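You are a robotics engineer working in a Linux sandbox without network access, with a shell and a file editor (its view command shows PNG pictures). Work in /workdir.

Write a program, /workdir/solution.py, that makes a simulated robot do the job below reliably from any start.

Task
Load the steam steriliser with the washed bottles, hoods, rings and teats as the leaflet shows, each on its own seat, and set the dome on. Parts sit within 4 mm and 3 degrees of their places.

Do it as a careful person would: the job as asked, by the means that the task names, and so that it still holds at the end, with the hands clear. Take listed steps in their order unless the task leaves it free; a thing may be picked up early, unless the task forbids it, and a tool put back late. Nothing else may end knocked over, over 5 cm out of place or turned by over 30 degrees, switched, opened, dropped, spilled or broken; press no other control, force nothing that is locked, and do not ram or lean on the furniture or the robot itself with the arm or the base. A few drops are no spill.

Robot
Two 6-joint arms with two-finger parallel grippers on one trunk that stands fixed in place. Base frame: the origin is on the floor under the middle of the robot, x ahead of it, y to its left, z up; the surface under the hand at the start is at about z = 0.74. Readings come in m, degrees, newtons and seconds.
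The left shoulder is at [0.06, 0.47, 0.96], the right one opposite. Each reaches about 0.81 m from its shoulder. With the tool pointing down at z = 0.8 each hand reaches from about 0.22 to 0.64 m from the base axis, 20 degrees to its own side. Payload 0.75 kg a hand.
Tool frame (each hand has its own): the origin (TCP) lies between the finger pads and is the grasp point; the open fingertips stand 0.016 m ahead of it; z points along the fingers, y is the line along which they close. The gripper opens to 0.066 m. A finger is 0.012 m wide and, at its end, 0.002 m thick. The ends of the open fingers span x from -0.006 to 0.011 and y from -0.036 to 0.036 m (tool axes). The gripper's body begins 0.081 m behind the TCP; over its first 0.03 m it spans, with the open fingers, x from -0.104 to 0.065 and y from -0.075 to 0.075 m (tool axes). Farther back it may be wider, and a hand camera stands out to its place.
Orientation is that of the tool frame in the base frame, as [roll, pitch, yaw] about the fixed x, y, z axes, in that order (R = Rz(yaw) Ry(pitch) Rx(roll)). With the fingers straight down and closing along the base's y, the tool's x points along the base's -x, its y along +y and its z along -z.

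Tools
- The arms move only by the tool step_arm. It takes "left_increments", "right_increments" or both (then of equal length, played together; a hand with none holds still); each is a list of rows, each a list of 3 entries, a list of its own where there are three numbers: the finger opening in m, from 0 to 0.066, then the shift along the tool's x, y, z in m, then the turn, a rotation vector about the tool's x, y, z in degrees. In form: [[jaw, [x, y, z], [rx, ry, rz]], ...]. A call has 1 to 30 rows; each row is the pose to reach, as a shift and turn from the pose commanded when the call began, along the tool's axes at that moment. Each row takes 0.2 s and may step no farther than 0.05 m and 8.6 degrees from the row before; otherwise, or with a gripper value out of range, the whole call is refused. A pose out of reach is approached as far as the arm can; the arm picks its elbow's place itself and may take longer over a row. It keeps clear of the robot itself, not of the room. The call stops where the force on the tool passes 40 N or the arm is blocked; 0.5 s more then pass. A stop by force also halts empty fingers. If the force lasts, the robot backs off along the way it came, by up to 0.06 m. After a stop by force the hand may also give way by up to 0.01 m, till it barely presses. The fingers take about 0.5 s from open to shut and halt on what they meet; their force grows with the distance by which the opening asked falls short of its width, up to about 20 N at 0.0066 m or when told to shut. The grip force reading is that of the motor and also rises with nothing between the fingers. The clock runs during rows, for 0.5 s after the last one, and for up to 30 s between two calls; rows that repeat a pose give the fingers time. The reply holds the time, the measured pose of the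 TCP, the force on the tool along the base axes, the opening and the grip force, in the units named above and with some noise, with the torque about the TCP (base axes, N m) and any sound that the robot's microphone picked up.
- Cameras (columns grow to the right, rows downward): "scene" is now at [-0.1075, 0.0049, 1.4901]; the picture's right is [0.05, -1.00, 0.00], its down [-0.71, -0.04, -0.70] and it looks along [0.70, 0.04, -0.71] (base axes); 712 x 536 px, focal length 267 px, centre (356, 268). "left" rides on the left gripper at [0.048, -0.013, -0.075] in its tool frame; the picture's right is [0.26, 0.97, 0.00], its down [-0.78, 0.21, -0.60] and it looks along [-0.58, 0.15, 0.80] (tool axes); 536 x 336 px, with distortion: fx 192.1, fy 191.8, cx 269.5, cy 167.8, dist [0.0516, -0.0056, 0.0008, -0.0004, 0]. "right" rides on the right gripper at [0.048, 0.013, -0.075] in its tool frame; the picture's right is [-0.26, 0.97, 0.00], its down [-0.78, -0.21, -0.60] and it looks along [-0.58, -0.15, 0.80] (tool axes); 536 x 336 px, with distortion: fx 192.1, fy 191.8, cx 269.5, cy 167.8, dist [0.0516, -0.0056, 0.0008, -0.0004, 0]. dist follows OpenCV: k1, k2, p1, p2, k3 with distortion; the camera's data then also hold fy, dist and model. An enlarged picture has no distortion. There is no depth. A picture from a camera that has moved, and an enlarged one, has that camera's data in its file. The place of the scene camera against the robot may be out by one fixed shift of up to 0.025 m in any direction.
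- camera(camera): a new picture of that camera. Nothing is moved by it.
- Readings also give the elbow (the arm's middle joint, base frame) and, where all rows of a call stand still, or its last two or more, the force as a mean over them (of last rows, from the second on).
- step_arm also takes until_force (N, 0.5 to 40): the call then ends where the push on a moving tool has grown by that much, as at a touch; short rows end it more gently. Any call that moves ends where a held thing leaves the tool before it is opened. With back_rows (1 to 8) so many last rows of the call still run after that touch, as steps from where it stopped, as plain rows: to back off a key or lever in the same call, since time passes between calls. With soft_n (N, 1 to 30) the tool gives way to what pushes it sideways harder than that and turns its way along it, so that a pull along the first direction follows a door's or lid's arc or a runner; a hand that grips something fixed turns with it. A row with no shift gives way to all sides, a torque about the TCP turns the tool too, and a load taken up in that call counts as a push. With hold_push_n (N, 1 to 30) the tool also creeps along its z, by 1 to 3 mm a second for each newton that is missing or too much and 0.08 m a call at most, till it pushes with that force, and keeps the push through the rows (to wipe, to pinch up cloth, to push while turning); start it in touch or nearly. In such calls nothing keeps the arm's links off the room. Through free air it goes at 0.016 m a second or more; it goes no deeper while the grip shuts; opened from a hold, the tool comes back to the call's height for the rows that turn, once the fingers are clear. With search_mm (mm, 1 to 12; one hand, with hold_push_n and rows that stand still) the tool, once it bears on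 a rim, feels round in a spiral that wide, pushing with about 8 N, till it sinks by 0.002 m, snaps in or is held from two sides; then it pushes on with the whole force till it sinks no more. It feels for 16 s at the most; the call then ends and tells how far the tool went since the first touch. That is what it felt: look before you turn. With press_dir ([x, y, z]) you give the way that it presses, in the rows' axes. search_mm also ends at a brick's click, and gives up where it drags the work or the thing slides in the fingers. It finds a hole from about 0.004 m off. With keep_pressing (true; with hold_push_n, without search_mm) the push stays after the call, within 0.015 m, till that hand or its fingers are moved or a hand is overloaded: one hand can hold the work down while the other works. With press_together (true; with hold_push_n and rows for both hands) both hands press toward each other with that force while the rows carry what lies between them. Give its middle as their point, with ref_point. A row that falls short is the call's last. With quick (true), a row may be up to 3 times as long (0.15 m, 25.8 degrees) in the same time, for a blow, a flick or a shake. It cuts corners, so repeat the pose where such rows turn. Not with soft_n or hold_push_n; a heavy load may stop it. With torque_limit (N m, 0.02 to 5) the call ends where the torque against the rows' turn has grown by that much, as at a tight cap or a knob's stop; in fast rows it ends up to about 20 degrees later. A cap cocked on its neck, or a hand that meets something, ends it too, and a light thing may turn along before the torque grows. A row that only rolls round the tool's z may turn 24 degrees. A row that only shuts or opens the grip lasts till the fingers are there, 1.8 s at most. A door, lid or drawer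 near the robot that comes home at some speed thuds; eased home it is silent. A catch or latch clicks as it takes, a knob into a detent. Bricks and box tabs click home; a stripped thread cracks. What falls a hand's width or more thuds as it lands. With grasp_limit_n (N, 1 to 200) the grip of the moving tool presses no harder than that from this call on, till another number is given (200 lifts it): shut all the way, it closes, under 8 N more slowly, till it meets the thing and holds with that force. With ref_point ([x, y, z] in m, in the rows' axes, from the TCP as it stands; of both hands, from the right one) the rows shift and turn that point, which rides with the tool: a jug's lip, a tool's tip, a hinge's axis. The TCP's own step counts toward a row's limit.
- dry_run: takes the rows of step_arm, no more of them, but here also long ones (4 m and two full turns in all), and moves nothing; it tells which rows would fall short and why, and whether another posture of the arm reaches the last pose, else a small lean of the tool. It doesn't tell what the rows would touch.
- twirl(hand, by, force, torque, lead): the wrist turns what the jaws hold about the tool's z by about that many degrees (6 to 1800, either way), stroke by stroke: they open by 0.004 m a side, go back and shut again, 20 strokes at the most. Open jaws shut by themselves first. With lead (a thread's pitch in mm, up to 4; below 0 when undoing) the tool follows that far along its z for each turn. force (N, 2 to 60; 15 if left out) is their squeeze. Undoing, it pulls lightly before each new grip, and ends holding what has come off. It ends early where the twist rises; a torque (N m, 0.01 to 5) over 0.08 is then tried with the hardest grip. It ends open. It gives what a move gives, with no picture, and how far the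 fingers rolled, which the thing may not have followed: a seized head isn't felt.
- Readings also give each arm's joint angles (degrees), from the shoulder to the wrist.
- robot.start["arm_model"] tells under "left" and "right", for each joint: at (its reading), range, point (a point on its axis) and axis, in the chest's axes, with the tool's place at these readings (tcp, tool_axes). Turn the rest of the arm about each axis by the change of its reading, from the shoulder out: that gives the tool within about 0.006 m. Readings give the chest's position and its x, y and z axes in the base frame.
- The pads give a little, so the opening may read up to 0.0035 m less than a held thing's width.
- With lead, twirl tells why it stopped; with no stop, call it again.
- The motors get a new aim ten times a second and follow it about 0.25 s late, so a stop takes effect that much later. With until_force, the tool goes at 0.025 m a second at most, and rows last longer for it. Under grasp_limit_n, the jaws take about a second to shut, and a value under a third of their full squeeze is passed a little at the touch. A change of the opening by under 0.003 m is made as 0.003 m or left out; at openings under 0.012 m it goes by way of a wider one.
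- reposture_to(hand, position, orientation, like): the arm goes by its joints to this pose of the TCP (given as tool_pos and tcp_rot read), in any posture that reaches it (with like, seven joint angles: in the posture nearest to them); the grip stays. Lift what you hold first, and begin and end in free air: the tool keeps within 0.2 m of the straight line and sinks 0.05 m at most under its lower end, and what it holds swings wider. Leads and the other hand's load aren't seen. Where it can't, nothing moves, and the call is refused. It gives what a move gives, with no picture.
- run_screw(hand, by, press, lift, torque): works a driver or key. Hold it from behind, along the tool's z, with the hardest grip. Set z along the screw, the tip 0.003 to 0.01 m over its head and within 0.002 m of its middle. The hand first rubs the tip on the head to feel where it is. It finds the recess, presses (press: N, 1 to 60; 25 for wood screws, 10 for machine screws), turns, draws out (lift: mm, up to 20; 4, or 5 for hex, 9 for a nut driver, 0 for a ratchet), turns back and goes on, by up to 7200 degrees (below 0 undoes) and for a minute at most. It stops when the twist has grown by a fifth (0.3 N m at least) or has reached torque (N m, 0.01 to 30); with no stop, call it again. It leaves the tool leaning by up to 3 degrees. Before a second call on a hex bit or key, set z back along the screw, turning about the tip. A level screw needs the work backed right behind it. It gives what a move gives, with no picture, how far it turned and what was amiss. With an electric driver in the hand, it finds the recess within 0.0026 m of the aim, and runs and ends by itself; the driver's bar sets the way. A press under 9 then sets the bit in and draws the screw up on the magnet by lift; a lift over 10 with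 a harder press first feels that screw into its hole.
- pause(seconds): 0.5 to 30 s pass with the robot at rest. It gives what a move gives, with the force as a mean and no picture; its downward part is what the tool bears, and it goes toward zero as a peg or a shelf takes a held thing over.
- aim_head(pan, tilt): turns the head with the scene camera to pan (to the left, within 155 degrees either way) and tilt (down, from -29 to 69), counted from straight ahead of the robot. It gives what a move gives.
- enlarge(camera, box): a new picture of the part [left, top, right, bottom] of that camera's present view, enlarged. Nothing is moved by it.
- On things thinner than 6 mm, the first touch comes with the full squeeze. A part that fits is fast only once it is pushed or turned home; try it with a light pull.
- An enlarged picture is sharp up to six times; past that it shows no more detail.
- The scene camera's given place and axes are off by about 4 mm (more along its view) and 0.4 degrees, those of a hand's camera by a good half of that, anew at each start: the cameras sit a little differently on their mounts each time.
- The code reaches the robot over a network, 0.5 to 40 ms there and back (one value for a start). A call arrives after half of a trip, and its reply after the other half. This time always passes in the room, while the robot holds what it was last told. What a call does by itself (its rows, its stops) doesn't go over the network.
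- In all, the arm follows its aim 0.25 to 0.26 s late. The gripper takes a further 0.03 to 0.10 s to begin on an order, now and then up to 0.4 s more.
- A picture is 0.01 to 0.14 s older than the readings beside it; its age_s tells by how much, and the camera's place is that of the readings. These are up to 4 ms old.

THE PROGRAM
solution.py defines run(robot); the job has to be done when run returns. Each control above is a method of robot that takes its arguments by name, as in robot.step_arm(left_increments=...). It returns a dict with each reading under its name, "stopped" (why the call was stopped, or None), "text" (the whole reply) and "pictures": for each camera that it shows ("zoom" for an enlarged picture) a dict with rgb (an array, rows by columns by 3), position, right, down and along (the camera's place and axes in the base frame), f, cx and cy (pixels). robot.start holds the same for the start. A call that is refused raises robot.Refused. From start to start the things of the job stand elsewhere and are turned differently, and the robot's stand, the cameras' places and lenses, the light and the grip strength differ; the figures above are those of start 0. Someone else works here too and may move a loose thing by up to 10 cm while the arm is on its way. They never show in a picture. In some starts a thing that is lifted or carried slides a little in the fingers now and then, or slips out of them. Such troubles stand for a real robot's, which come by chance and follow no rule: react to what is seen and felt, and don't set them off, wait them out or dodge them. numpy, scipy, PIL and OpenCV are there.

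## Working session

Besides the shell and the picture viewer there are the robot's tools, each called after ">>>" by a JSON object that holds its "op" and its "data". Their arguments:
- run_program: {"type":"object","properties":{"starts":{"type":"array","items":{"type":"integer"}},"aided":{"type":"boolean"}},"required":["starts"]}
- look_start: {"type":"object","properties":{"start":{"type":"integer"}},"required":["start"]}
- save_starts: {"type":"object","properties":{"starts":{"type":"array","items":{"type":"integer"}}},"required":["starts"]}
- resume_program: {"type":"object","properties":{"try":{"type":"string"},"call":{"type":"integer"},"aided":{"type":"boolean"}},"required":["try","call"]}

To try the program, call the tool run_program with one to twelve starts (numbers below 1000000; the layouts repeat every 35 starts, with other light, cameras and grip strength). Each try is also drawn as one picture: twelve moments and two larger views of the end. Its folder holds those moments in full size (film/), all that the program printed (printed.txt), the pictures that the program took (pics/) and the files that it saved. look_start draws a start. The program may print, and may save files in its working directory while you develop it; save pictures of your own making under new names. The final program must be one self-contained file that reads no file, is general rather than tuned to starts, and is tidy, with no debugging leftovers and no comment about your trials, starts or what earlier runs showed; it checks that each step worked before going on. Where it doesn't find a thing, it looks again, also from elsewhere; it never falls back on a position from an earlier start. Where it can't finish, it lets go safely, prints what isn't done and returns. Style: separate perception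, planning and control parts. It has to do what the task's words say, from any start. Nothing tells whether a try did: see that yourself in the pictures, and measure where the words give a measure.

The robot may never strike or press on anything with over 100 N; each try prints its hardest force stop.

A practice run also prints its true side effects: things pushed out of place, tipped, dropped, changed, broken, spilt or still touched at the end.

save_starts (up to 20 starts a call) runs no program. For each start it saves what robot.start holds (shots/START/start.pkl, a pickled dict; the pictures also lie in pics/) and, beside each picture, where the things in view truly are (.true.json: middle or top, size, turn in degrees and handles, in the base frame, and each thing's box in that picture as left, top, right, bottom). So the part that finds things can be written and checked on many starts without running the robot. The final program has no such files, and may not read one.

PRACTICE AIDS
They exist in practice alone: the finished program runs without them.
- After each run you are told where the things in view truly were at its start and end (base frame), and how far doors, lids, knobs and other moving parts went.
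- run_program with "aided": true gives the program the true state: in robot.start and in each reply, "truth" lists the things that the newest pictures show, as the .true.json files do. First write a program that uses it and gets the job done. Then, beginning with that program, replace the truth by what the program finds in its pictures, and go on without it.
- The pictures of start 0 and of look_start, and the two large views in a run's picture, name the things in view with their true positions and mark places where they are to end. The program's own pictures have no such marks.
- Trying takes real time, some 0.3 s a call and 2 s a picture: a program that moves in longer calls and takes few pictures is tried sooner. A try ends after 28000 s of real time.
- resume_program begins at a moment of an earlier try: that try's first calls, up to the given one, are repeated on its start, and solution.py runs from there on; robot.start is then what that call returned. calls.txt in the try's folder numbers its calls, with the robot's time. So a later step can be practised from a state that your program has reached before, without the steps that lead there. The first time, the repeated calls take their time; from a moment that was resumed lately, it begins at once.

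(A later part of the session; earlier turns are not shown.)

View /workdir/pics/m.png

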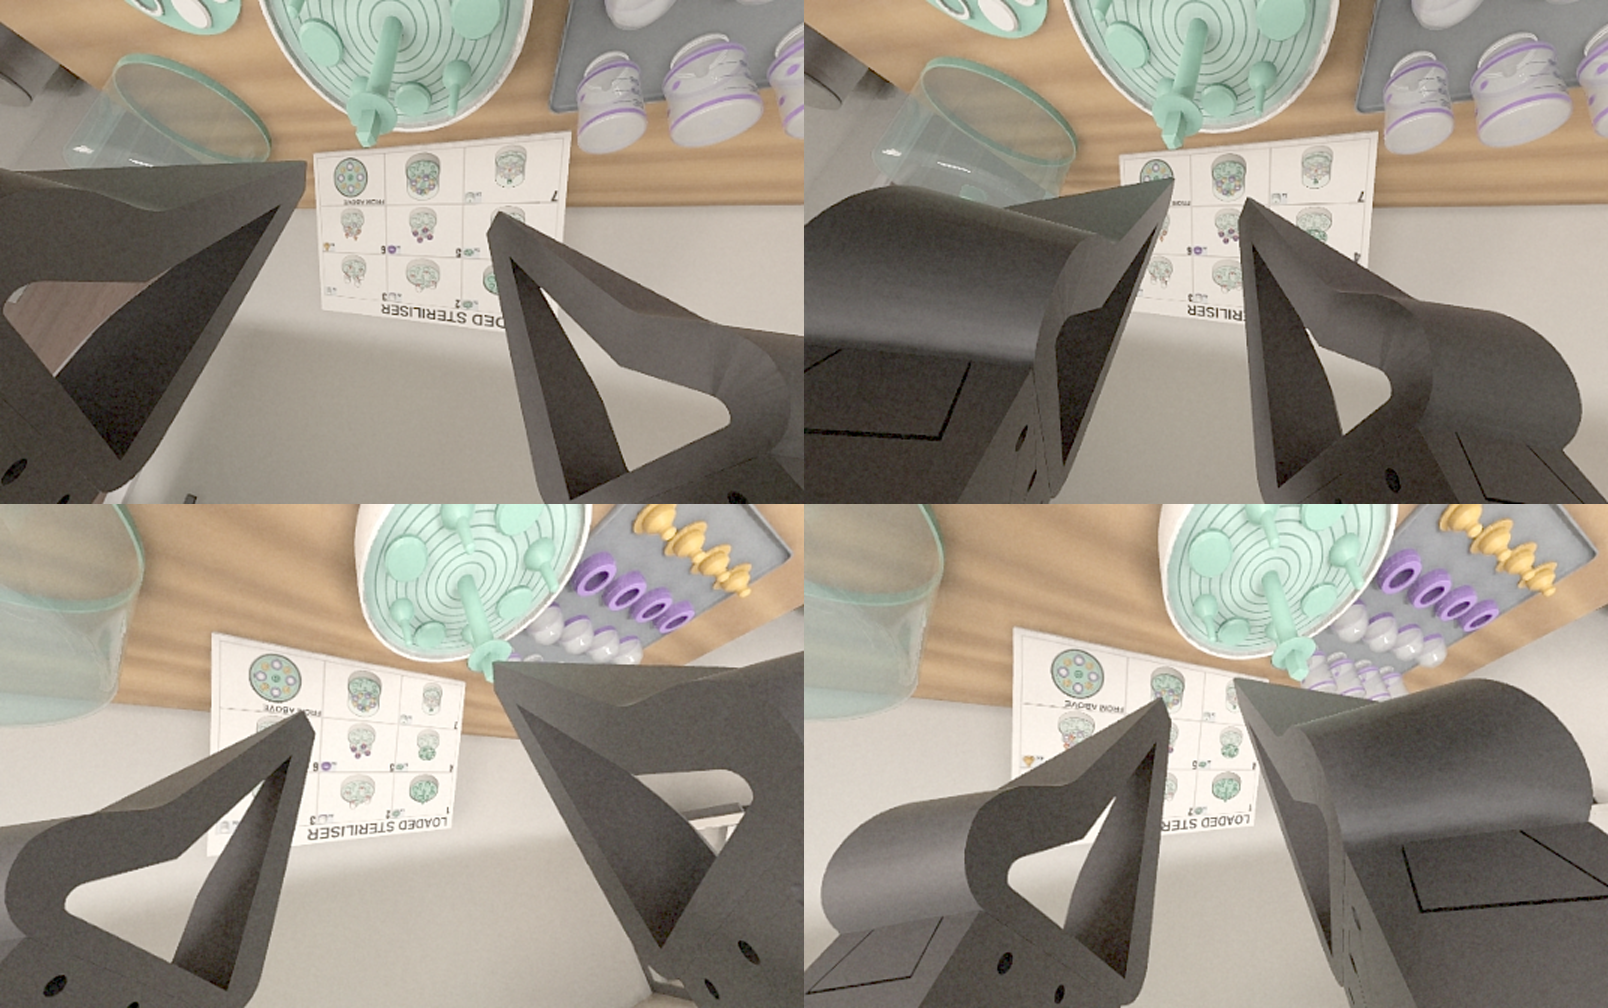

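```bash
cd /workdir; ls -la . src dev runs; cat src/00_head.py src/10_geometry.py src/20_outline.py src/30_fitting.py
```

```text
.:
total 40
drwxr-xr-x  8 agent agent 4096 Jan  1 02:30 .
drwxr-xr-x 22 root  root  4096 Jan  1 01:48 ..
drwxr-xr-x  2 agent agent 4096 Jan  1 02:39 dev
drwxr-xr-x  2 agent agent 4096 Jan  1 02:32 pics
drwxr-xr-x  7 agent agent 4096 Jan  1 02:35 runs
drwxr-xr-x 22 agent agent 4096 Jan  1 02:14 shots
-rw-r--r--  1 agent agent 5761 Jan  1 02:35 solution.py
drwxr-xr-x  2 agent agent 4096 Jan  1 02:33 src
drwxr-xr-x  3 agent agent 4096 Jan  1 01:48 start0

dev:
total 68
drwxr-xr-x 2 agent agent 4096 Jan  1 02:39 .
drwxr-xr-x 8 agent agent 4096 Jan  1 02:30 ..
-rw-r--r-- 1 agent agent  553 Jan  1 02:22 a1.py
-rw-r--r-- 1 agent agent  852 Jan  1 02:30 a2.py
-rw-r--r-- 1 agent agent 2416 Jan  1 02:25 base.py
-rw-r--r-- 1 agent agent 3693 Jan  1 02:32 common.py
-rw-r--r-- 1 agent agent 1125 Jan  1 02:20 e1.py
-rw-r--r-- 1 agent agent 2312 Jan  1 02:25 e2.py
-rw-r--r-- 1 agent agent 1241 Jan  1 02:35 e3.py
-rw-r--r-- 1 agent agent  419 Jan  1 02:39 f0.py
-rw-r--r-- 1 agent agent 1857 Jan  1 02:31 g1.py
-rw-r--r-- 1 agent agent 3053 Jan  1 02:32 g2.py
-rw-r--r-- 1 agent agent 3644 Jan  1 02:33 g3.py
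-rw-r--r-- 1 agent agent 2188 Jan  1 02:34 k1.py
-rw-r--r-- 1 agent agent 2879 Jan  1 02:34 k2.py
-rw-r--r-- 1 agent agent 2104 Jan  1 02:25 kin.py
-rw-r--r-- 1 agent agent 1029 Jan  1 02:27 mont.py

runs:
total 28
drwxr-xr-x 7 agent agent 4096 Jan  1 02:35 .
drwxr-xr-x 8 agent agent 4096 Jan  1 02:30 ..
drwxr-xr-x 3 agent agent 4096 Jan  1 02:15 002_start1
drwxr-xr-x 4 agent agent 4096 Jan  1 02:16 003_start17
drwxr-xr-x 4 agent agent 4096 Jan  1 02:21 004_start17
drwxr-xr-x 4 agent agent 4096 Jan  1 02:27 005_start15
drwxr-xr-x 4 agent agent 4096 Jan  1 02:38 006_start11

src:
total 32
drwxr-xr-x 2 agent agent 4096 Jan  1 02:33 .
drwxr-xr-x 8 agent agent 4096 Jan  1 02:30 ..
-rw-r--r-- 1 agent agent  125 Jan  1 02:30 00_head.py
-rw-r--r-- 1 agent agent 2159 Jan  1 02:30 10_geometry.py
-rw-r--r-- 1 agent agent 7181 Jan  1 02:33 20_outline.py
-rw-r--r-- 1 agent agent 7842 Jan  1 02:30 30_fitting.py
import math
from collections import namedtuple

import cv2
import numpy as np
from scipy.spatial.transform import Rotation


# =====================================================================================
# Geometry
# =====================================================================================

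MM = 0.001
UP = np.array([0.0, 0.0, 1.0])


def rot(vector):
    """Rotation matrix of a rotation vector in degrees."""
    x, y, z = np.radians(vector)
    angle = math.sqrt(x * x + y * y + z * z)
    cross = np.array([[0, -z, y], [z, 0, -x], [-y, x, 0]])
    if angle < 1e-9:
        return np.eye(3) + cross
    return np.eye(3) + math.sin(angle) / angle * cross + (1 - math.cos(angle)) / angle**2 * cross @ cross


def rot_vector(matrix):
    return Rotation.from_matrix(matrix).as_rotvec(degrees=True)


def pose(position=(0, 0, 0), rotation=None):
    matrix = np.eye(4)
    matrix[:3, 3] = position
    if rotation is not None:
        matrix[:3, :3] = rotation
    return matrix


def upright(position, yaw=0.0):
    return pose(position, rot([0, 0, yaw]))


def inverse(matrix):
    return pose(-matrix[:3, :3].T @ matrix[:3, 3], matrix[:3, :3].T)


def apply(matrix, points):
    return np.asarray(points) @ matrix[:3, :3].T + matrix[:3, 3]


def nudge(change):
    """Pose of a small change: a shift in m, then a rotation vector in degrees."""
    return pose(change[:3], rot(change[3:6]))


def shifted(matrix, shift):
    return pose(matrix[:3, 3] + shift, matrix[:3, :3])


def difference(a, b):
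    """Shift and turn, in the outer frame's axes, that lead from pose b to pose a."""
    return np.r_[a[:3, 3] - b[:3, 3], rot_vector(a[:3, :3] @ b[:3, :3].T)]


def blend(a, b, share):
    step = difference(b, a) * share
    return pose(a[:3, 3] + step[:3], rot(step[3:]) @ a[:3, :3])


def tilt_of(matrix):
    return math.degrees(math.acos(np.clip(matrix[2, 2], -1, 1)))


def yaw_of(matrix):
    return math.degrees(math.atan2(matrix[1, 0], matrix[0, 0]))


def wrap(angle, period=360.0):
    return (angle + period / 2) % period - period / 2


def polar(radius, angle, height=0.0):
    return np.array([radius * math.cos(math.radians(angle)), radius * math.sin(math.radians(angle)), height])


def norm(vector):
    return float(np.linalg.norm(vector))


# =====================================================================================
# Shapes: the edges that a thing shows to a camera, and what it hides
# =====================================================================================

# An edge is told by a contrast: weights of log red, green and blue, and the step that counts as sure.
GREEN, PURPLE, AMBER, WHITE, DARK, BRIGHT, LINE = range(7)
CONTRASTS = np.array([
    [-1.0, 1.0, 0.0, 0.12],
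    [0.0, -1.0, 1.0, 0.16],
    [1.0, 0.0, -1.0, 0.35],
    [1.0, -1.0, 0.0, 0.16],
    [-0.33, -0.34, -0.33, 0.35],
    [0.33, 0.34, 0.33, 0.25],
    [0.33, 0.34, 0.33, 0.10],
])
Edges = namedtuple("Edges", "points tangents outward kinds facing")


def join_edges(pieces):
    return Edges(*(np.concatenate(column) for column in zip(*pieces)))


def revolve(radial, axial, angles):
    return np.stack(np.broadcast_arrays(radial * np.cos(angles), radial * np.sin(angles), axial), -1)


def spread(length, spacing):
    count = max(1, int(length / spacing + 0.5))
    return (np.arange(count) + 0.5) / count


class Circle:
    """A circular edge round a vertical axis; `outward` is (radial, axial) and points off the colour."""

    def __init__(self, radius, height, kind, outward=(1, 0), centre=(0, 0), spacing=3, face=(0, 1)):
        angles = 2 * np.pi * spread(2 * np.pi * radius, spacing)
        self.points = (revolve(radius, height, angles) + [*centre, 0]) * MM
        self.tangents = revolve(1.0, 0.0, angles + np.pi / 2)
        self.outward = revolve(*outward, angles)
        self.face = revolve(*face, angles)
        self.kinds = np.full(len(angles), kind)

    def edges(self, eye):
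        facing = np.sum(self.face * (eye - self.points), 1) > 0
        return Edges(self.points, self.tangents, self.outward, self.kinds, facing)


class Lathe:
    """Outline of a turned shape. The profile (radius, height in mm) runs outward, up and inward."""

    def __init__(self, profile, kind, centre=(0, 0), spacing=3):
        self.profile = np.array(profile, float) * MM
        self.centre = np.array([*centre, 0.0]) * MM
        self.kind = kind
        steps = np.diff(self.profile, axis=0)
        lengths = np.linalg.norm(steps, axis=1)
        normals = np.c_[steps[:, 1], -steps[:, 0]] / lengths[:, None]
        corners = []
        for i in range(1, len(steps)):
            if steps[i - 1, 0] * steps[i, 1] > steps[i - 1, 1] * steps[i, 0]:
                angles = 2 * np.pi * spread(2 * np.pi * self.profile[i, 0], spacing * MM)
                corners.append([revolve(*self.profile[i], angles), revolve(1.0, 0.0, angles + np.pi / 2),
                                revolve(*normals[i - 1], angles), revolve(*normals[i], angles)])
        self.corners = [np.concatenate(column) for column in zip(*corners)]
        self.walls = np.array([[*(self.profile[i] + share * steps[i]), *normals[i], side]
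                               for i in np.flatnonzero(normals[:, 0] > 0.05)
                               for share in spread(lengths[i], spacing * MM) for side in (-1, 1)])

    def edges(self, eye):
        eye = eye - self.centre
        points, tangents, before, after = self.corners
        grazed = (np.sum(before * (eye - points), 1) > 0) != (np.sum(after * (eye - points), 1) > 0)
        radius, height, radial, axial, side = self.walls.T
        cosine = (radial * radius - axial * (eye[2] - height)) / (radial * max(math.hypot(*eye[:2]), 1e-6))
        angles = math.atan2(eye[1], eye[0]) + side * np.arccos(np.clip(cosine, -1, 1))
        points = np.r_[points, revolve(radius, height, angles)] + self.centre
        return Edges(points, np.r_[tangents, revolve(-axial, radial, angles)],
                     np.r_[before + after, revolve(radial, axial, angles)],
                     np.full(len(points), self.kind), np.r_[grazed, np.abs(cosine) < 0.95])


class Block:
    """Outline of a square shape. The profile is (half width, height) in mm, from the bottom up."""

    def __init__(self, profile, kind, spacing=2):
        self.kind = kind
        profile = np.array([(0, profile[0][1]), *profile, (0, profile[-1][1])], float)
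        steps = np.diff(profile, axis=0)
        normals = np.c_[steps[:, 1], -steps[:, 0]] / np.linalg.norm(steps, axis=1, keepdims=True)
        rows = []
        for side in np.arange(4) * np.pi / 2:
            def corner(level, turn):
                return revolve(profile[level, 0] * math.sqrt(2), profile[level, 1], side + turn * np.pi / 4)

            for i in range(1, len(profile) - 1):
                face = revolve(*normals[i], side)
                rows.append([corner(i, -1), corner(i, 1), revolve(*normals[i - 1], side), face])
                if i < len(profile) - 2:
                    rows.append([corner(i, 1), corner(i + 1, 1), face, revolve(*normals[i], side + np.pi / 2)])
        self.samples = np.array([[(start + share * (end - start)) * MM, (end - start) / norm(end - start), one, other]
                                 for start, end, one, other in rows for share in spread(norm(end - start), spacing)])

    def edges(self, eye):
        points, tangents, one, other = np.moveaxis(self.samples, 1, 0)
        grazed = (np.sum(one * (eye - points), 1) > 0) != (np.sum(other * (eye - points), 1) > 0)
        return Edges(points, tangents, one + other, np.full(len(points), self.kind), grazed)


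def solid(profile, centre=(0, 0), hollow=False):
    """Rows (x, y, z0, z1, r0, r1, hollow) of the cone frusta under a profile."""
    return [[*centre, z0, z1, r0, r1, hollow] for (r0, z0), (r1, z1) in zip(profile, profile[1:]) if z1 > z0]


class Shape:
    """What a thing looks like: its edges, and the frusta with which it hides others."""

    def __init__(self, features, frusta=()):
        self.features = features
        self.frusta = np.array(frusta, float).reshape(-1, 7) * ([MM] * 6 + [1])

    def edges(self, eye):
        return join_edges([feature.edges(eye) for feature in self.features])

    def hides(self, points, eye):
        """Which of the points (in this shape's frame) cannot be seen from the eye."""
        if not len(self.frusta):
            return np.zeros(len(points), bool)
        x, y, z0, z1, r0, r1, hollow = self.frusta.T[:, None, :]
        ray = eye - points
        rise = np.where(np.abs(ray[:, 2:]) < 1e-9, 1e-9, ray[:, 2:])
        clear = 1.5 * MM / np.linalg.norm(ray, axis=1, keepdims=True)
        enter, leave = np.sort([(z0 - points[:, 2:]) / rise, (z1 - points[:, 2:]) / rise], axis=0)
        enter, leave = np.maximum(enter, clear), np.minimum(leave, 1.0)
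        slope = (r1 - r0) / (z1 - z0)
        radius = r0 + slope * (points[:, 2:] - z0) - 0.4 * MM * (1 - hollow)
        dx, dy = points[:, :1] - x, points[:, 1:2] - y
        a = ray[:, :1] ** 2 + ray[:, 1:2] ** 2 - (slope * rise) ** 2
        b = dx * ray[:, :1] + dy * ray[:, 1:2] - radius * slope * rise
        nearest = np.clip(-b / np.where(a > 1e-12, a, 1e-12), enter, leave)
        depth = np.array([(a * t + 2 * b) * t + dx**2 + dy**2 - radius**2 for t in (enter, nearest, leave)])
        hit = (enter < leave) & (depth.min(0) < 0) & ((hollow == 0) | (depth.max(0) > 0))
        return hit.any(1)


# =====================================================================================
# Perception: fitting shapes to pictures
# =====================================================================================

class Picture:
    """One camera picture with its lens. `read_pose` is the camera's pose as the robot reports it."""

    def __init__(self, data):
        self.rgb = cv2.GaussianBlur(np.asarray(data["rgb"], np.float32), (0, 0), 0.7)
        self.size = np.array(self.rgb.shape[1::-1])
        self.focal = np.array([data["f"], data.get("fy", data["f"])], float)
        self.centre = np.array([data["cx"], data["cy"]], float) - 0.5
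        self.distortion = np.array(data.get("dist", np.zeros(5)), float)
        axes = Rotation.from_matrix(np.array([data["right"], data["down"], data["along"]]).T).as_matrix()
        self.read_pose = pose(data["position"], axes)
        self.covered = np.zeros(self.rgb.shape[:2], np.uint8)

    def project(self, points):
        """Pixels of points given in the camera's frame."""
        x, y = np.moveaxis(points[..., :2] / np.maximum(points[..., 2:], 1e-3), -1, 0)
        k1, k2, p1, p2, k3 = self.distortion
        r2 = np.minimum(x * x + y * y, 4.0)
        gain = 1 + r2 * (k1 + r2 * (k2 + r2 * k3))
        bent = np.stack([x * gain + 2 * p1 * x * y + p2 * (r2 + 2 * x * x),
                         y * gain + p1 * (r2 + 2 * y * y) + 2 * p2 * x * y], -1)
        return bent * self.focal + self.centre

    def sample(self, pixels):
        """Colours at a two-dimensional array of pixel places."""
        return cv2.remap(self.rgb, pixels.astype(np.float32), None, cv2.INTER_LINEAR, borderMode=cv2.BORDER_REPLICATE)

    def shows(self, pixels, border=3):
        inside = np.all((pixels >= border) & (pixels <= self.size - 1 - border), -1)
        column, row = np.moveaxis(np.clip(pixels, 0, self.size - 1).astype(int), -1, 0)
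        return inside & (self.covered[row, column] == 0)

    def cover(self, points):
        """Leave out the part of the picture behind a convex body (points in the camera's frame)."""
        points = points[points[:, 2] > 5 * MM]
        if len(points) > 2:
            hull = cv2.convexHull(np.clip(self.project(points), -5000, 5000).astype(np.int32))
            cv2.fillConvexPoly(self.covered, hull, 1)
            cv2.polylines(self.covered, [hull], True, 1, 5)


class Outline:
    """The edges of a shape that a picture should show, given the shape's pose in the camera's frame."""

    def __init__(self, picture, shape, place, others=()):
        eye = inverse(place)[:3, 3]
        edges = shape.edges(eye)
        index = np.flatnonzero(edges.facing)
        seen = apply(place, edges.points[index])
        index = index[(seen[:, 2] > 10 * MM) & picture.shows(picture.project(seen))]
        index = index[~shape.hides(edges.points[index], eye)]
        for other, other_place in others:
            into = inverse(other_place)
            index = index[~other.hides(apply(into @ place, edges.points[index]), into[:3, 3])]
        self.picture, self.index = picture, index
        self.points, self.kinds = edges.points[index], edges.kinds[index]
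        self.pixels = self.project(place)
        along, out = (picture.project(apply(place, self.points + 0.1 * MM * way[index])) - self.pixels
                      for way in (edges.tangents, edges.outward))
        normals = along[:, ::-1] * [1, -1] / np.maximum(np.linalg.norm(along, axis=1, keepdims=True), 1e-9)
        self.normals = normals * np.where(np.sum(normals * out, 1, keepdims=True) < 0, -1, 1)

    def project(self, place):
        return self.picture.project(apply(place, self.points))

    def evidence(self, pixels, gap=2.0):
        """How well (-1 to 1) the colours either side of each edge agree, for rows of shifted outlines."""
        weights = CONTRASTS[self.kinds]
        inner, outer = (np.sum(np.log(self.picture.sample(pixels + side * gap * self.normals) + 8) * weights[:, :3], -1)
                        for side in (-1, 1))
        return np.where(self.kinds == LINE, 0, np.clip((inner - outer) / weights[:, 3], -1, 1))

    def match(self, reach):
        """Look across each edge for the like edge in the picture: its offset in pixels and how sure it is."""
        step = 0.5 if reach <= 6 else 1.0
        gap, half = int(2 / step), int(1 / step)
        offsets = np.arange(-int(reach / step) - gap - 1, int(reach / step) + gap + 2) * step
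        sideways = self.normals[:, None, ::-1] * [1, -1]
        track = self.pixels[:, None] + offsets[:, None] * self.normals[:, None]
        colours = sum(self.picture.sample(track + side * sideways) for side in (-1, 0, 1)) / 3
        weights = CONTRASTS[self.kinds]
        level = np.sum(np.log(colours + 8) * weights[:, None, :3], -1) / weights[:, 3:]
        before, here, after = level[:, :-2 * gap], level[:, gap:-gap], level[:, 2 * gap:]
        slope = np.linalg.norm(colours[:, 2 * half:] - colours[:, :-2 * half], axis=2)[:, gap - half:half - gap]
        line = (self.kinds == LINE)[:, None]
        strength = np.where(line, before + after - 2 * here, slope)
        sure = np.clip(np.where(line, np.minimum(before, after) - here, before - after), 0, 1)
        offsets = offsets[gap + 1:-gap - 1]
        left, mid, right = strength[:, :-2], strength[:, 1:-1], strength[:, 2:]
        sure = sure[:, 1:-1] * ((mid >= left) & (mid > right))
        merit = sure * np.sqrt(np.maximum(mid, 0)) * np.exp(-0.7 * (offsets / reach) ** 2)
        pick = np.arange(len(merit)), merit.argmax(1)
        bend = np.maximum(2 * mid[pick] - left[pick] - right[pick], 1e-6)
        return offsets[pick[1]] + step * np.clip((right[pick] - left[pick]) / (2 * bend), -0.5, 0.5), sure[pick]


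Fit = namedtuple("Fit", "change covariance support count")
Term = namedtuple("Term", "picture shape place others")
EDGE_NOISE = 1.0    # pixels; generous, since neighbouring edge points err alike


def fit(terms, spreads, reaches=(8, 5, 3, 2), start=None):
    """Robust least squares of outlines against pictures.

    terms(change) lists the Terms for a vector of unknowns; `spreads` are the unknowns' prior deviations.
    Support is, per term, the share of its expected edge points that were found where the fit puts them.
    """
    spreads = np.asarray(spreads, float)
    change = np.zeros(len(spreads)) if start is None else np.array(start, float)
    for reach in reaches:
        outlines = [Outline(*term) for term in terms(change)]
        sizes = [len(outline.points) for outline in outlines]
        if sum(sizes) < 8:
            return Fit(change, np.diag(spreads**2), np.zeros(len(sizes)), np.array(sizes))
        offsets, sure = np.concatenate([o.match(reach) for o in outlines if len(o.points)], axis=1)

        def moved(vector):
            return np.concatenate([np.sum((o.project(term.place) - o.pixels) * o.normals, 1)
                                   for o, term in zip(outlines, terms(vector))])

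        slopes = np.array([moved(change + 1e-3 * unit) for unit in np.diag(spreads)]).T / 1e-3
        scale = max(0.5, reach / 4)
        step = np.zeros(len(spreads))
        for width in (2 * scale, 1.5 * scale, scale, scale):
            miss = offsets - slopes @ step
            weight = sure**2 / (1 + (miss / width) ** 2) ** 2 / max(EDGE_NOISE, scale) ** 2
            information = slopes.T @ (weight[:, None] * slopes) + np.eye(len(spreads))
            step = np.linalg.solve(information, slopes.T @ (weight * offsets) - change / spreads)
        change = change + step * spreads
    found = (sure > 0.4) & (np.abs(offsets - slopes @ step) < 1.2)
    support = [part.mean() if len(part) else 0.0 for part in np.split(found, np.cumsum(sizes)[:-1])]
    return Fit(change, np.linalg.inv(information) * np.outer(spreads, spreads), np.array(support), np.array(sizes))
```

```bash
cd /workdir; cat dev/base.py dev/kin.py dev/common.py dev/mont.py
```

```text
import numpy as np, cv2, pickle, os
from scipy.spatial.transform import Rotation as Rot
np.set_printoptions(precision=4,suppress=True,linewidth=160)
def rpy(a): return Rot.from_euler('xyz',a,degrees=True).as_matrix()
def rv(v): return Rot.from_rotvec(v,degrees=True).as_matrix()
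def logR(R): return Rot.from_matrix(R).as_rotvec(degrees=True)
DOWN=np.diag([-1.,1,-1])
def toolR(yaw,tilt,flip=False):
    R=rv([0,0,yaw])@rv([0,-tilt,0])@DOWN
    return R@rv([0,0,180]) if flip else R
class Bot:
    def __init__(s,robot):
        s.r=robot; s.last=robot.start; s.log=[]
        s.jaw={'left':0.066,'right':0.066}
        s.cmd={h:(s.pose(h)[0],DOWN) for h in ('left','right')}
    def pose(s,h): return np.array(s.last[h+'_tool_pos']),rpy(s.last[h+'_tcp_rot'])
    def note(s,tag,r):
        s.log.append((tag,{k:v for k,v in r.items() if k!='text'},{h:s.cmd[h] for h in s.cmd}))
    def move(s,h,p,R=None,jaw=None,speed=0.03,turn=6,hold=1,**kw):
        p0,R0=s.cmd[h]
        if R is None: R=R0
        p=np.array(p,float)
        if jaw is not None: s.jaw[h]=jaw
        d=R0.T@(p-p0); w=logR(R0.T@R)
        n=int(max(1,np.ceil(np.linalg.norm(d)/speed),np.ceil(np.linalg.norm(w)/turn)))
        if n+hold>30:
            s.move(h,p0+R0@d/2,R0@rv(w/2),None,speed,turn,0); return s.move(h,p,R,None,speed,turn,hold,**kw)
        rows=[[s.jaw[h],list(d*min(i,n)/n),list(w*min(i,n)/n)] for i in range(1,n+1+hold)]
        r=s.r.step_arm(**{h+'_increments':rows},**kw); s.last=r; s.cmd[h]=(p,R)
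        if r['stopped']: print('STOP',r['stopped'])
        s.note('move',r)
        return r
    def show(s,h,tag=''):
        p,R=s.pose(h); pc,Rc=s.cmd[h]
        print(tag,'t',s.last['clock'],'p',p,'err mm',np.round((p-pc)*1000,1),'deg',np.round(logR(R@Rc.T),1),'F',s.last[h+'_wrist_force'],'q',s.last[h+'_joint angles'],'jaw',s.last[h+'_opening'],s.last[h+'_finger_force'])
    def cam(s,c):
        r=s.r.camera(camera=c); s.note(('cam',c,s.last),r); return r['pictures'][c]
    def zoom(s,c,box):
        r=s.r.enlarge(camera=c,box=[int(b) for b in box]); s.note(('zoom',c,s.last),r); return r['pictures']['zoom']
    def zoomat(s,P,w):
        u,v=proj(s.scene,P); return s.zoom('scene',[u-w,v-w*.753,u+w,v+w*.753])
    def save(s,name): pickle.dump(s.log,open(name,'wb'))
def proj(p,P):
    d=np.array(P)-p['position']
    return p['cx']+p['f']*d@p['right']/(d@p['along']), p['cy']+p['f']*d@p['down']/(d@p['along'])
JI=[0,1,3,4,5,6]
def axis_rot(a,ang):
    c,s=np.cos(ang),np.sin(ang); x,y,z=a
    K=np.array([[0,-z,y],[z,0,-x],[-y,x,0]])
    return np.eye(3)+s*K+(1-c)*K@K
class Kin:
    def __init__(s,start,h):
        m=start['arm_model'][h]; C=np.array(start['chest axes']).T; c=np.array(start['chest position'])
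        s.q0=np.array(m['at'])[JI]; s.lim=np.array(m['range'])[JI]
        s.pt=np.array(m['point'])[JI]@C.T+c; s.ax=np.array(m['axis'])[JI]@C.T; s.ax/=np.linalg.norm(s.ax,axis=1)[:,None]
        s.p0=C@np.array(m['tcp'])+c; s.R0=Rot.from_matrix(C@np.array(m['tool_axes']).T).as_matrix()
    def chain(s,q):
        R=np.eye(3); t=np.zeros(3); pts=[]; axs=[]
        for i in range(6):
            pts.append(R@s.pt[i]+t); axs.append(R@s.ax[i])
            A=axis_rot(s.ax[i],np.radians(q[i]-s.q0[i]))
            t=t+R@(s.pt[i]-A@s.pt[i]); R=R@A
        return R@s.p0+t,R@s.R0,np.array(pts),np.array(axs)
    def fk(s,q): return s.chain(q)[:2]
    def jac(s,q):
        p,R,pts,axs=s.chain(q)
        return np.vstack([np.cross(axs,p-pts).T,axs.T])
    def ik(s,p,R,q,it=30):
        q=np.array(q,float)
        for _ in range(it):
            pp,RR,pts,axs=s.chain(q)
            e=np.r_[p-pp,0.2*np.radians(logR(R@RR.T))]
            if np.abs(e).max()<1e-6: break
            J=np.vstack([np.cross(axs,pp-pts).T,0.2*axs.T])
            dq=np.degrees(np.linalg.solve(J.T@J+1e-6*np.eye(6),J.T@e))
            q+=dq*min(1,20/np.abs(dq).max())
        return q,np.abs(e).max()
def aik(h,p,R):
    s=-1 if h=='left' else 1
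    sh=np.array([0.06,-s*0.47,0.96]); w=np.array(p)-0.1997*R[:,2]-sh
    psi=np.arctan2(w[1],w[0]); r=np.hypot(w[0],w[1]); d=np.hypot(r,w[2])
    L1=np.hypot(.0596,.3); off=np.arctan2(.0596,.3); L2=.3
    c=(d*d-L1*L1-L2*L2)/(2*L1*L2)
    if abs(c)>1: return None,d
    bend=np.arccos(c); a=np.arctan2(r,w[2])-np.arctan2(L2*np.sin(bend),L1+L2*np.cos(bend))
    q2=a-off; q4=bend+off
    M=(axis_rot([0,0,1],psi)@axis_rot([0,1,0],q2+q4)).T@R
    q6=np.arccos(M[2,2]); q5=np.arctan2(M[1,2],M[0,2]); q7=np.arctan2(M[2,1],-M[2,0])
    return np.degrees([s*psi,q2,q4,s*q5,q6,s*q7]),d
import pickle,glob,json,sys,os,time
for _f in ['00_head','10_geometry','20_outline','30_fitting']: exec(open(f'/workdir/src/{_f}.py').read())
np.set_printoptions(precision=4,suppress=True,linewidth=170)
sys.path.insert(0,'/workdir/dev')
from mont import montage
def load_log(path):
    out=[]
    for i,(tag,r,cmd) in enumerate(pickle.load(open(path,'rb'))):
        if tag!='move':
            d=list(r['pictures'].values())[0]; p=Picture(d); p.raw=d['rgb']; p.kind=tag[0]; p.cam=tag[1]; p.state=tag[2]; p.num=i+1; p.data=d
            out.append(p)
    return out
def draw(pic,terms,scale=1.5,reach=None,gamma=0.8):
    im=cv2.resize((255*(pic.raw[:,:,::-1]/255.)**gamma).astype('uint8'),None,fx=scale,fy=scale,interpolation=cv2.INTER_CUBIC)
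    for t in terms:
        o=Outline(*t)
        if not len(o.points): continue
        if reach: off,sure=o.match(reach)
        for i,px in enumerate(o.pixels):
            c=(0,255,255) if not reach else ((0,0,255) if sure[i]<0.4 else (255,0,0) if abs(off[i])<1.2 else (0,255,255))
            cv2.circle(im,tuple((((px+0.5)*scale-0.5)*8).astype(int).tolist()),8,c,-1,cv2.LINE_AA,3)
    return im
def coarse(pic,shape,place,rng,others=(),step=2):
    o=Outline(pic,shape,place,others)
    g=np.arange(-rng,rng+1,step); S=np.stack(np.meshgrid(g,g),-1).reshape(-1,2)
    sc=o.evidence(o.pixels[None]+S[:,None],gap=2.5).mean(1)
    s=S[sc.argmax()]; c=place[:3,3]
    a=np.array([*((o.pixels.mean(0)-pic.centre)/pic.focal),1]); b=a+[*(s/pic.focal),0]
    w=np.degrees(np.cross(a/norm(a),b/norm(b)))
    return pose(rotation=rot(w))@place
def fit1(pic,shape,place,others=(),reaches=(12,8,5,3,2),sp=(.01,.01,.01,5,5,5)):
    f=fit(lambda c:[Term(pic,shape,place@nudge(c),others)],sp,reaches)
    return place@nudge(f.change),f
def ba(make,G,free,views,its=(5,3,2,2),fixpose=False):
    """make(G)->shape ; views: list of [pic,place,others]"""
    for reach in its:
        sh=make(G); H=np.zeros((len(free),)*2); g=np.zeros(len(free)); keep=[]; rms=[]
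        alts=[make({**G,k:G[k]+1e-4}) for k in free]
        for v in views:
            pic,place,oth=v
            o=Outline(pic,sh,place,oth)
            if len(o.points)<10: continue
            off,sure=o.match(reach); eye=inverse(place)[:3,3]
            Jp=np.array([np.sum((o.project(place@nudge(u*1e-5))-o.pixels)*o.normals,1)/1e-5 for u in np.eye(6)]).T
            Jg=np.array([np.sum((pic.project(apply(place,a.edges(eye).points[o.index]))-o.pixels)*o.normals,1)/1e-4 for a in alts]).T
            w=sure**2/(1+(off/max(.6,reach/2.5))**2)**2
            A=Jp.T@(w[:,None]*Jp)+np.diag(1/np.array([.05]*3+[5]*3)**2)*(1e8 if fixpose else 1); B=Jp.T@(w[:,None]*Jg); Ai=np.linalg.inv(A); bp=Jp.T@(w*off)
            H+=Jg.T@(w[:,None]*Jg)-B.T@Ai@B; g+=Jg.T@(w*off)-B.T@Ai@bp; keep.append((v,Ai,B,bp))
            rms.append((np.sqrt((w*off**2).sum()/w.sum()),((sure>.4)&(abs(off)<1.2)).mean()))
        H+=np.eye(len(free))*.5
        d=np.linalg.solve(H,g)
        for k,x in zip(free,d): G[k]+=x
        for v,Ai,B,bp in keep: v[1]=v[1]@nudge(Ai@(bp-B@d))
    sd=np.sqrt(np.diag(np.linalg.inv(H)))
    print('rms,support',np.mean(rms,0)); print(', '.join(f'{k}={G[k]:.2f}({s:.2f})' for k,s in zip(free,sd)))
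CAM_IN_TOOL={}
def tool_read(p,h):
    s=p.state; return pose(s[h+'_tool_pos'],Rotation.from_euler('xyz',s[h+'_tcp_rot'],degrees=True).as_matrix())
def cover_fingers(p):
    h=p.cam
    if h=='scene': return
    T=inverse(p.read_pose)@tool_read(p,h); j=p.state[h+'_opening']/2*1000
    for s in (-1,1):
        pts=[[x,s*(j+y),z] for x,y,z in [(-8,-2,18),(13,-2,18),(-8,5,18),(13,5,18),(-25,-2,-50),(34,-2,-45),(-25,24,-50),(34,24,-45)]]
        p.cover(apply(T,np.array(pts)*MM))
import sys,cv2,numpy as np,glob,os
def montage(ims,cols,w,out,labels=None,gamma=1.0):
    h=int(round(w*ims[0].shape[0]/ims[0].shape[1])); t=[]
    for i,im in enumerate(ims):
        s=min(w/im.shape[1],h/im.shape[0])
        r=cv2.resize(im,None,fx=s,fy=s,interpolation=cv2.INTER_AREA if s<1 else cv2.INTER_CUBIC)[:h,:w]
        if gamma!=1: r=(255*(r/255.)**gamma).astype('uint8')
        c=np.zeros((h,w,3),'uint8'); c[:r.shape[0],:r.shape[1]]=r
        if labels: cv2.putText(c,str(labels[i]),(3,14),0,0.45,(0,255,255),1)
        t.append(c)
    while len(t)%cols: t.append(np.zeros_like(t[0]))
    cv2.imwrite(out,np.vstack([np.hstack(t[i:i+cols]) for i in range(0,len(t),cols)]))
if __name__=='__main__':
    d,cols,w=sys.argv[1],int(sys.argv[2]),int(sys.argv[3])
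    fs=[]
    for a in sys.argv[4:]:
        fs+=sorted(glob.glob(f'{d}/{int(a):03d}_*.png')) if a.isdigit() else sorted(glob.glob(f'{d}/{a}'))
    montage([cv2.imread(f) for f in fs],cols,w,'/workdir/pics/m.png',[os.path.basename(f)[:-4] for f in fs],0.75)
```

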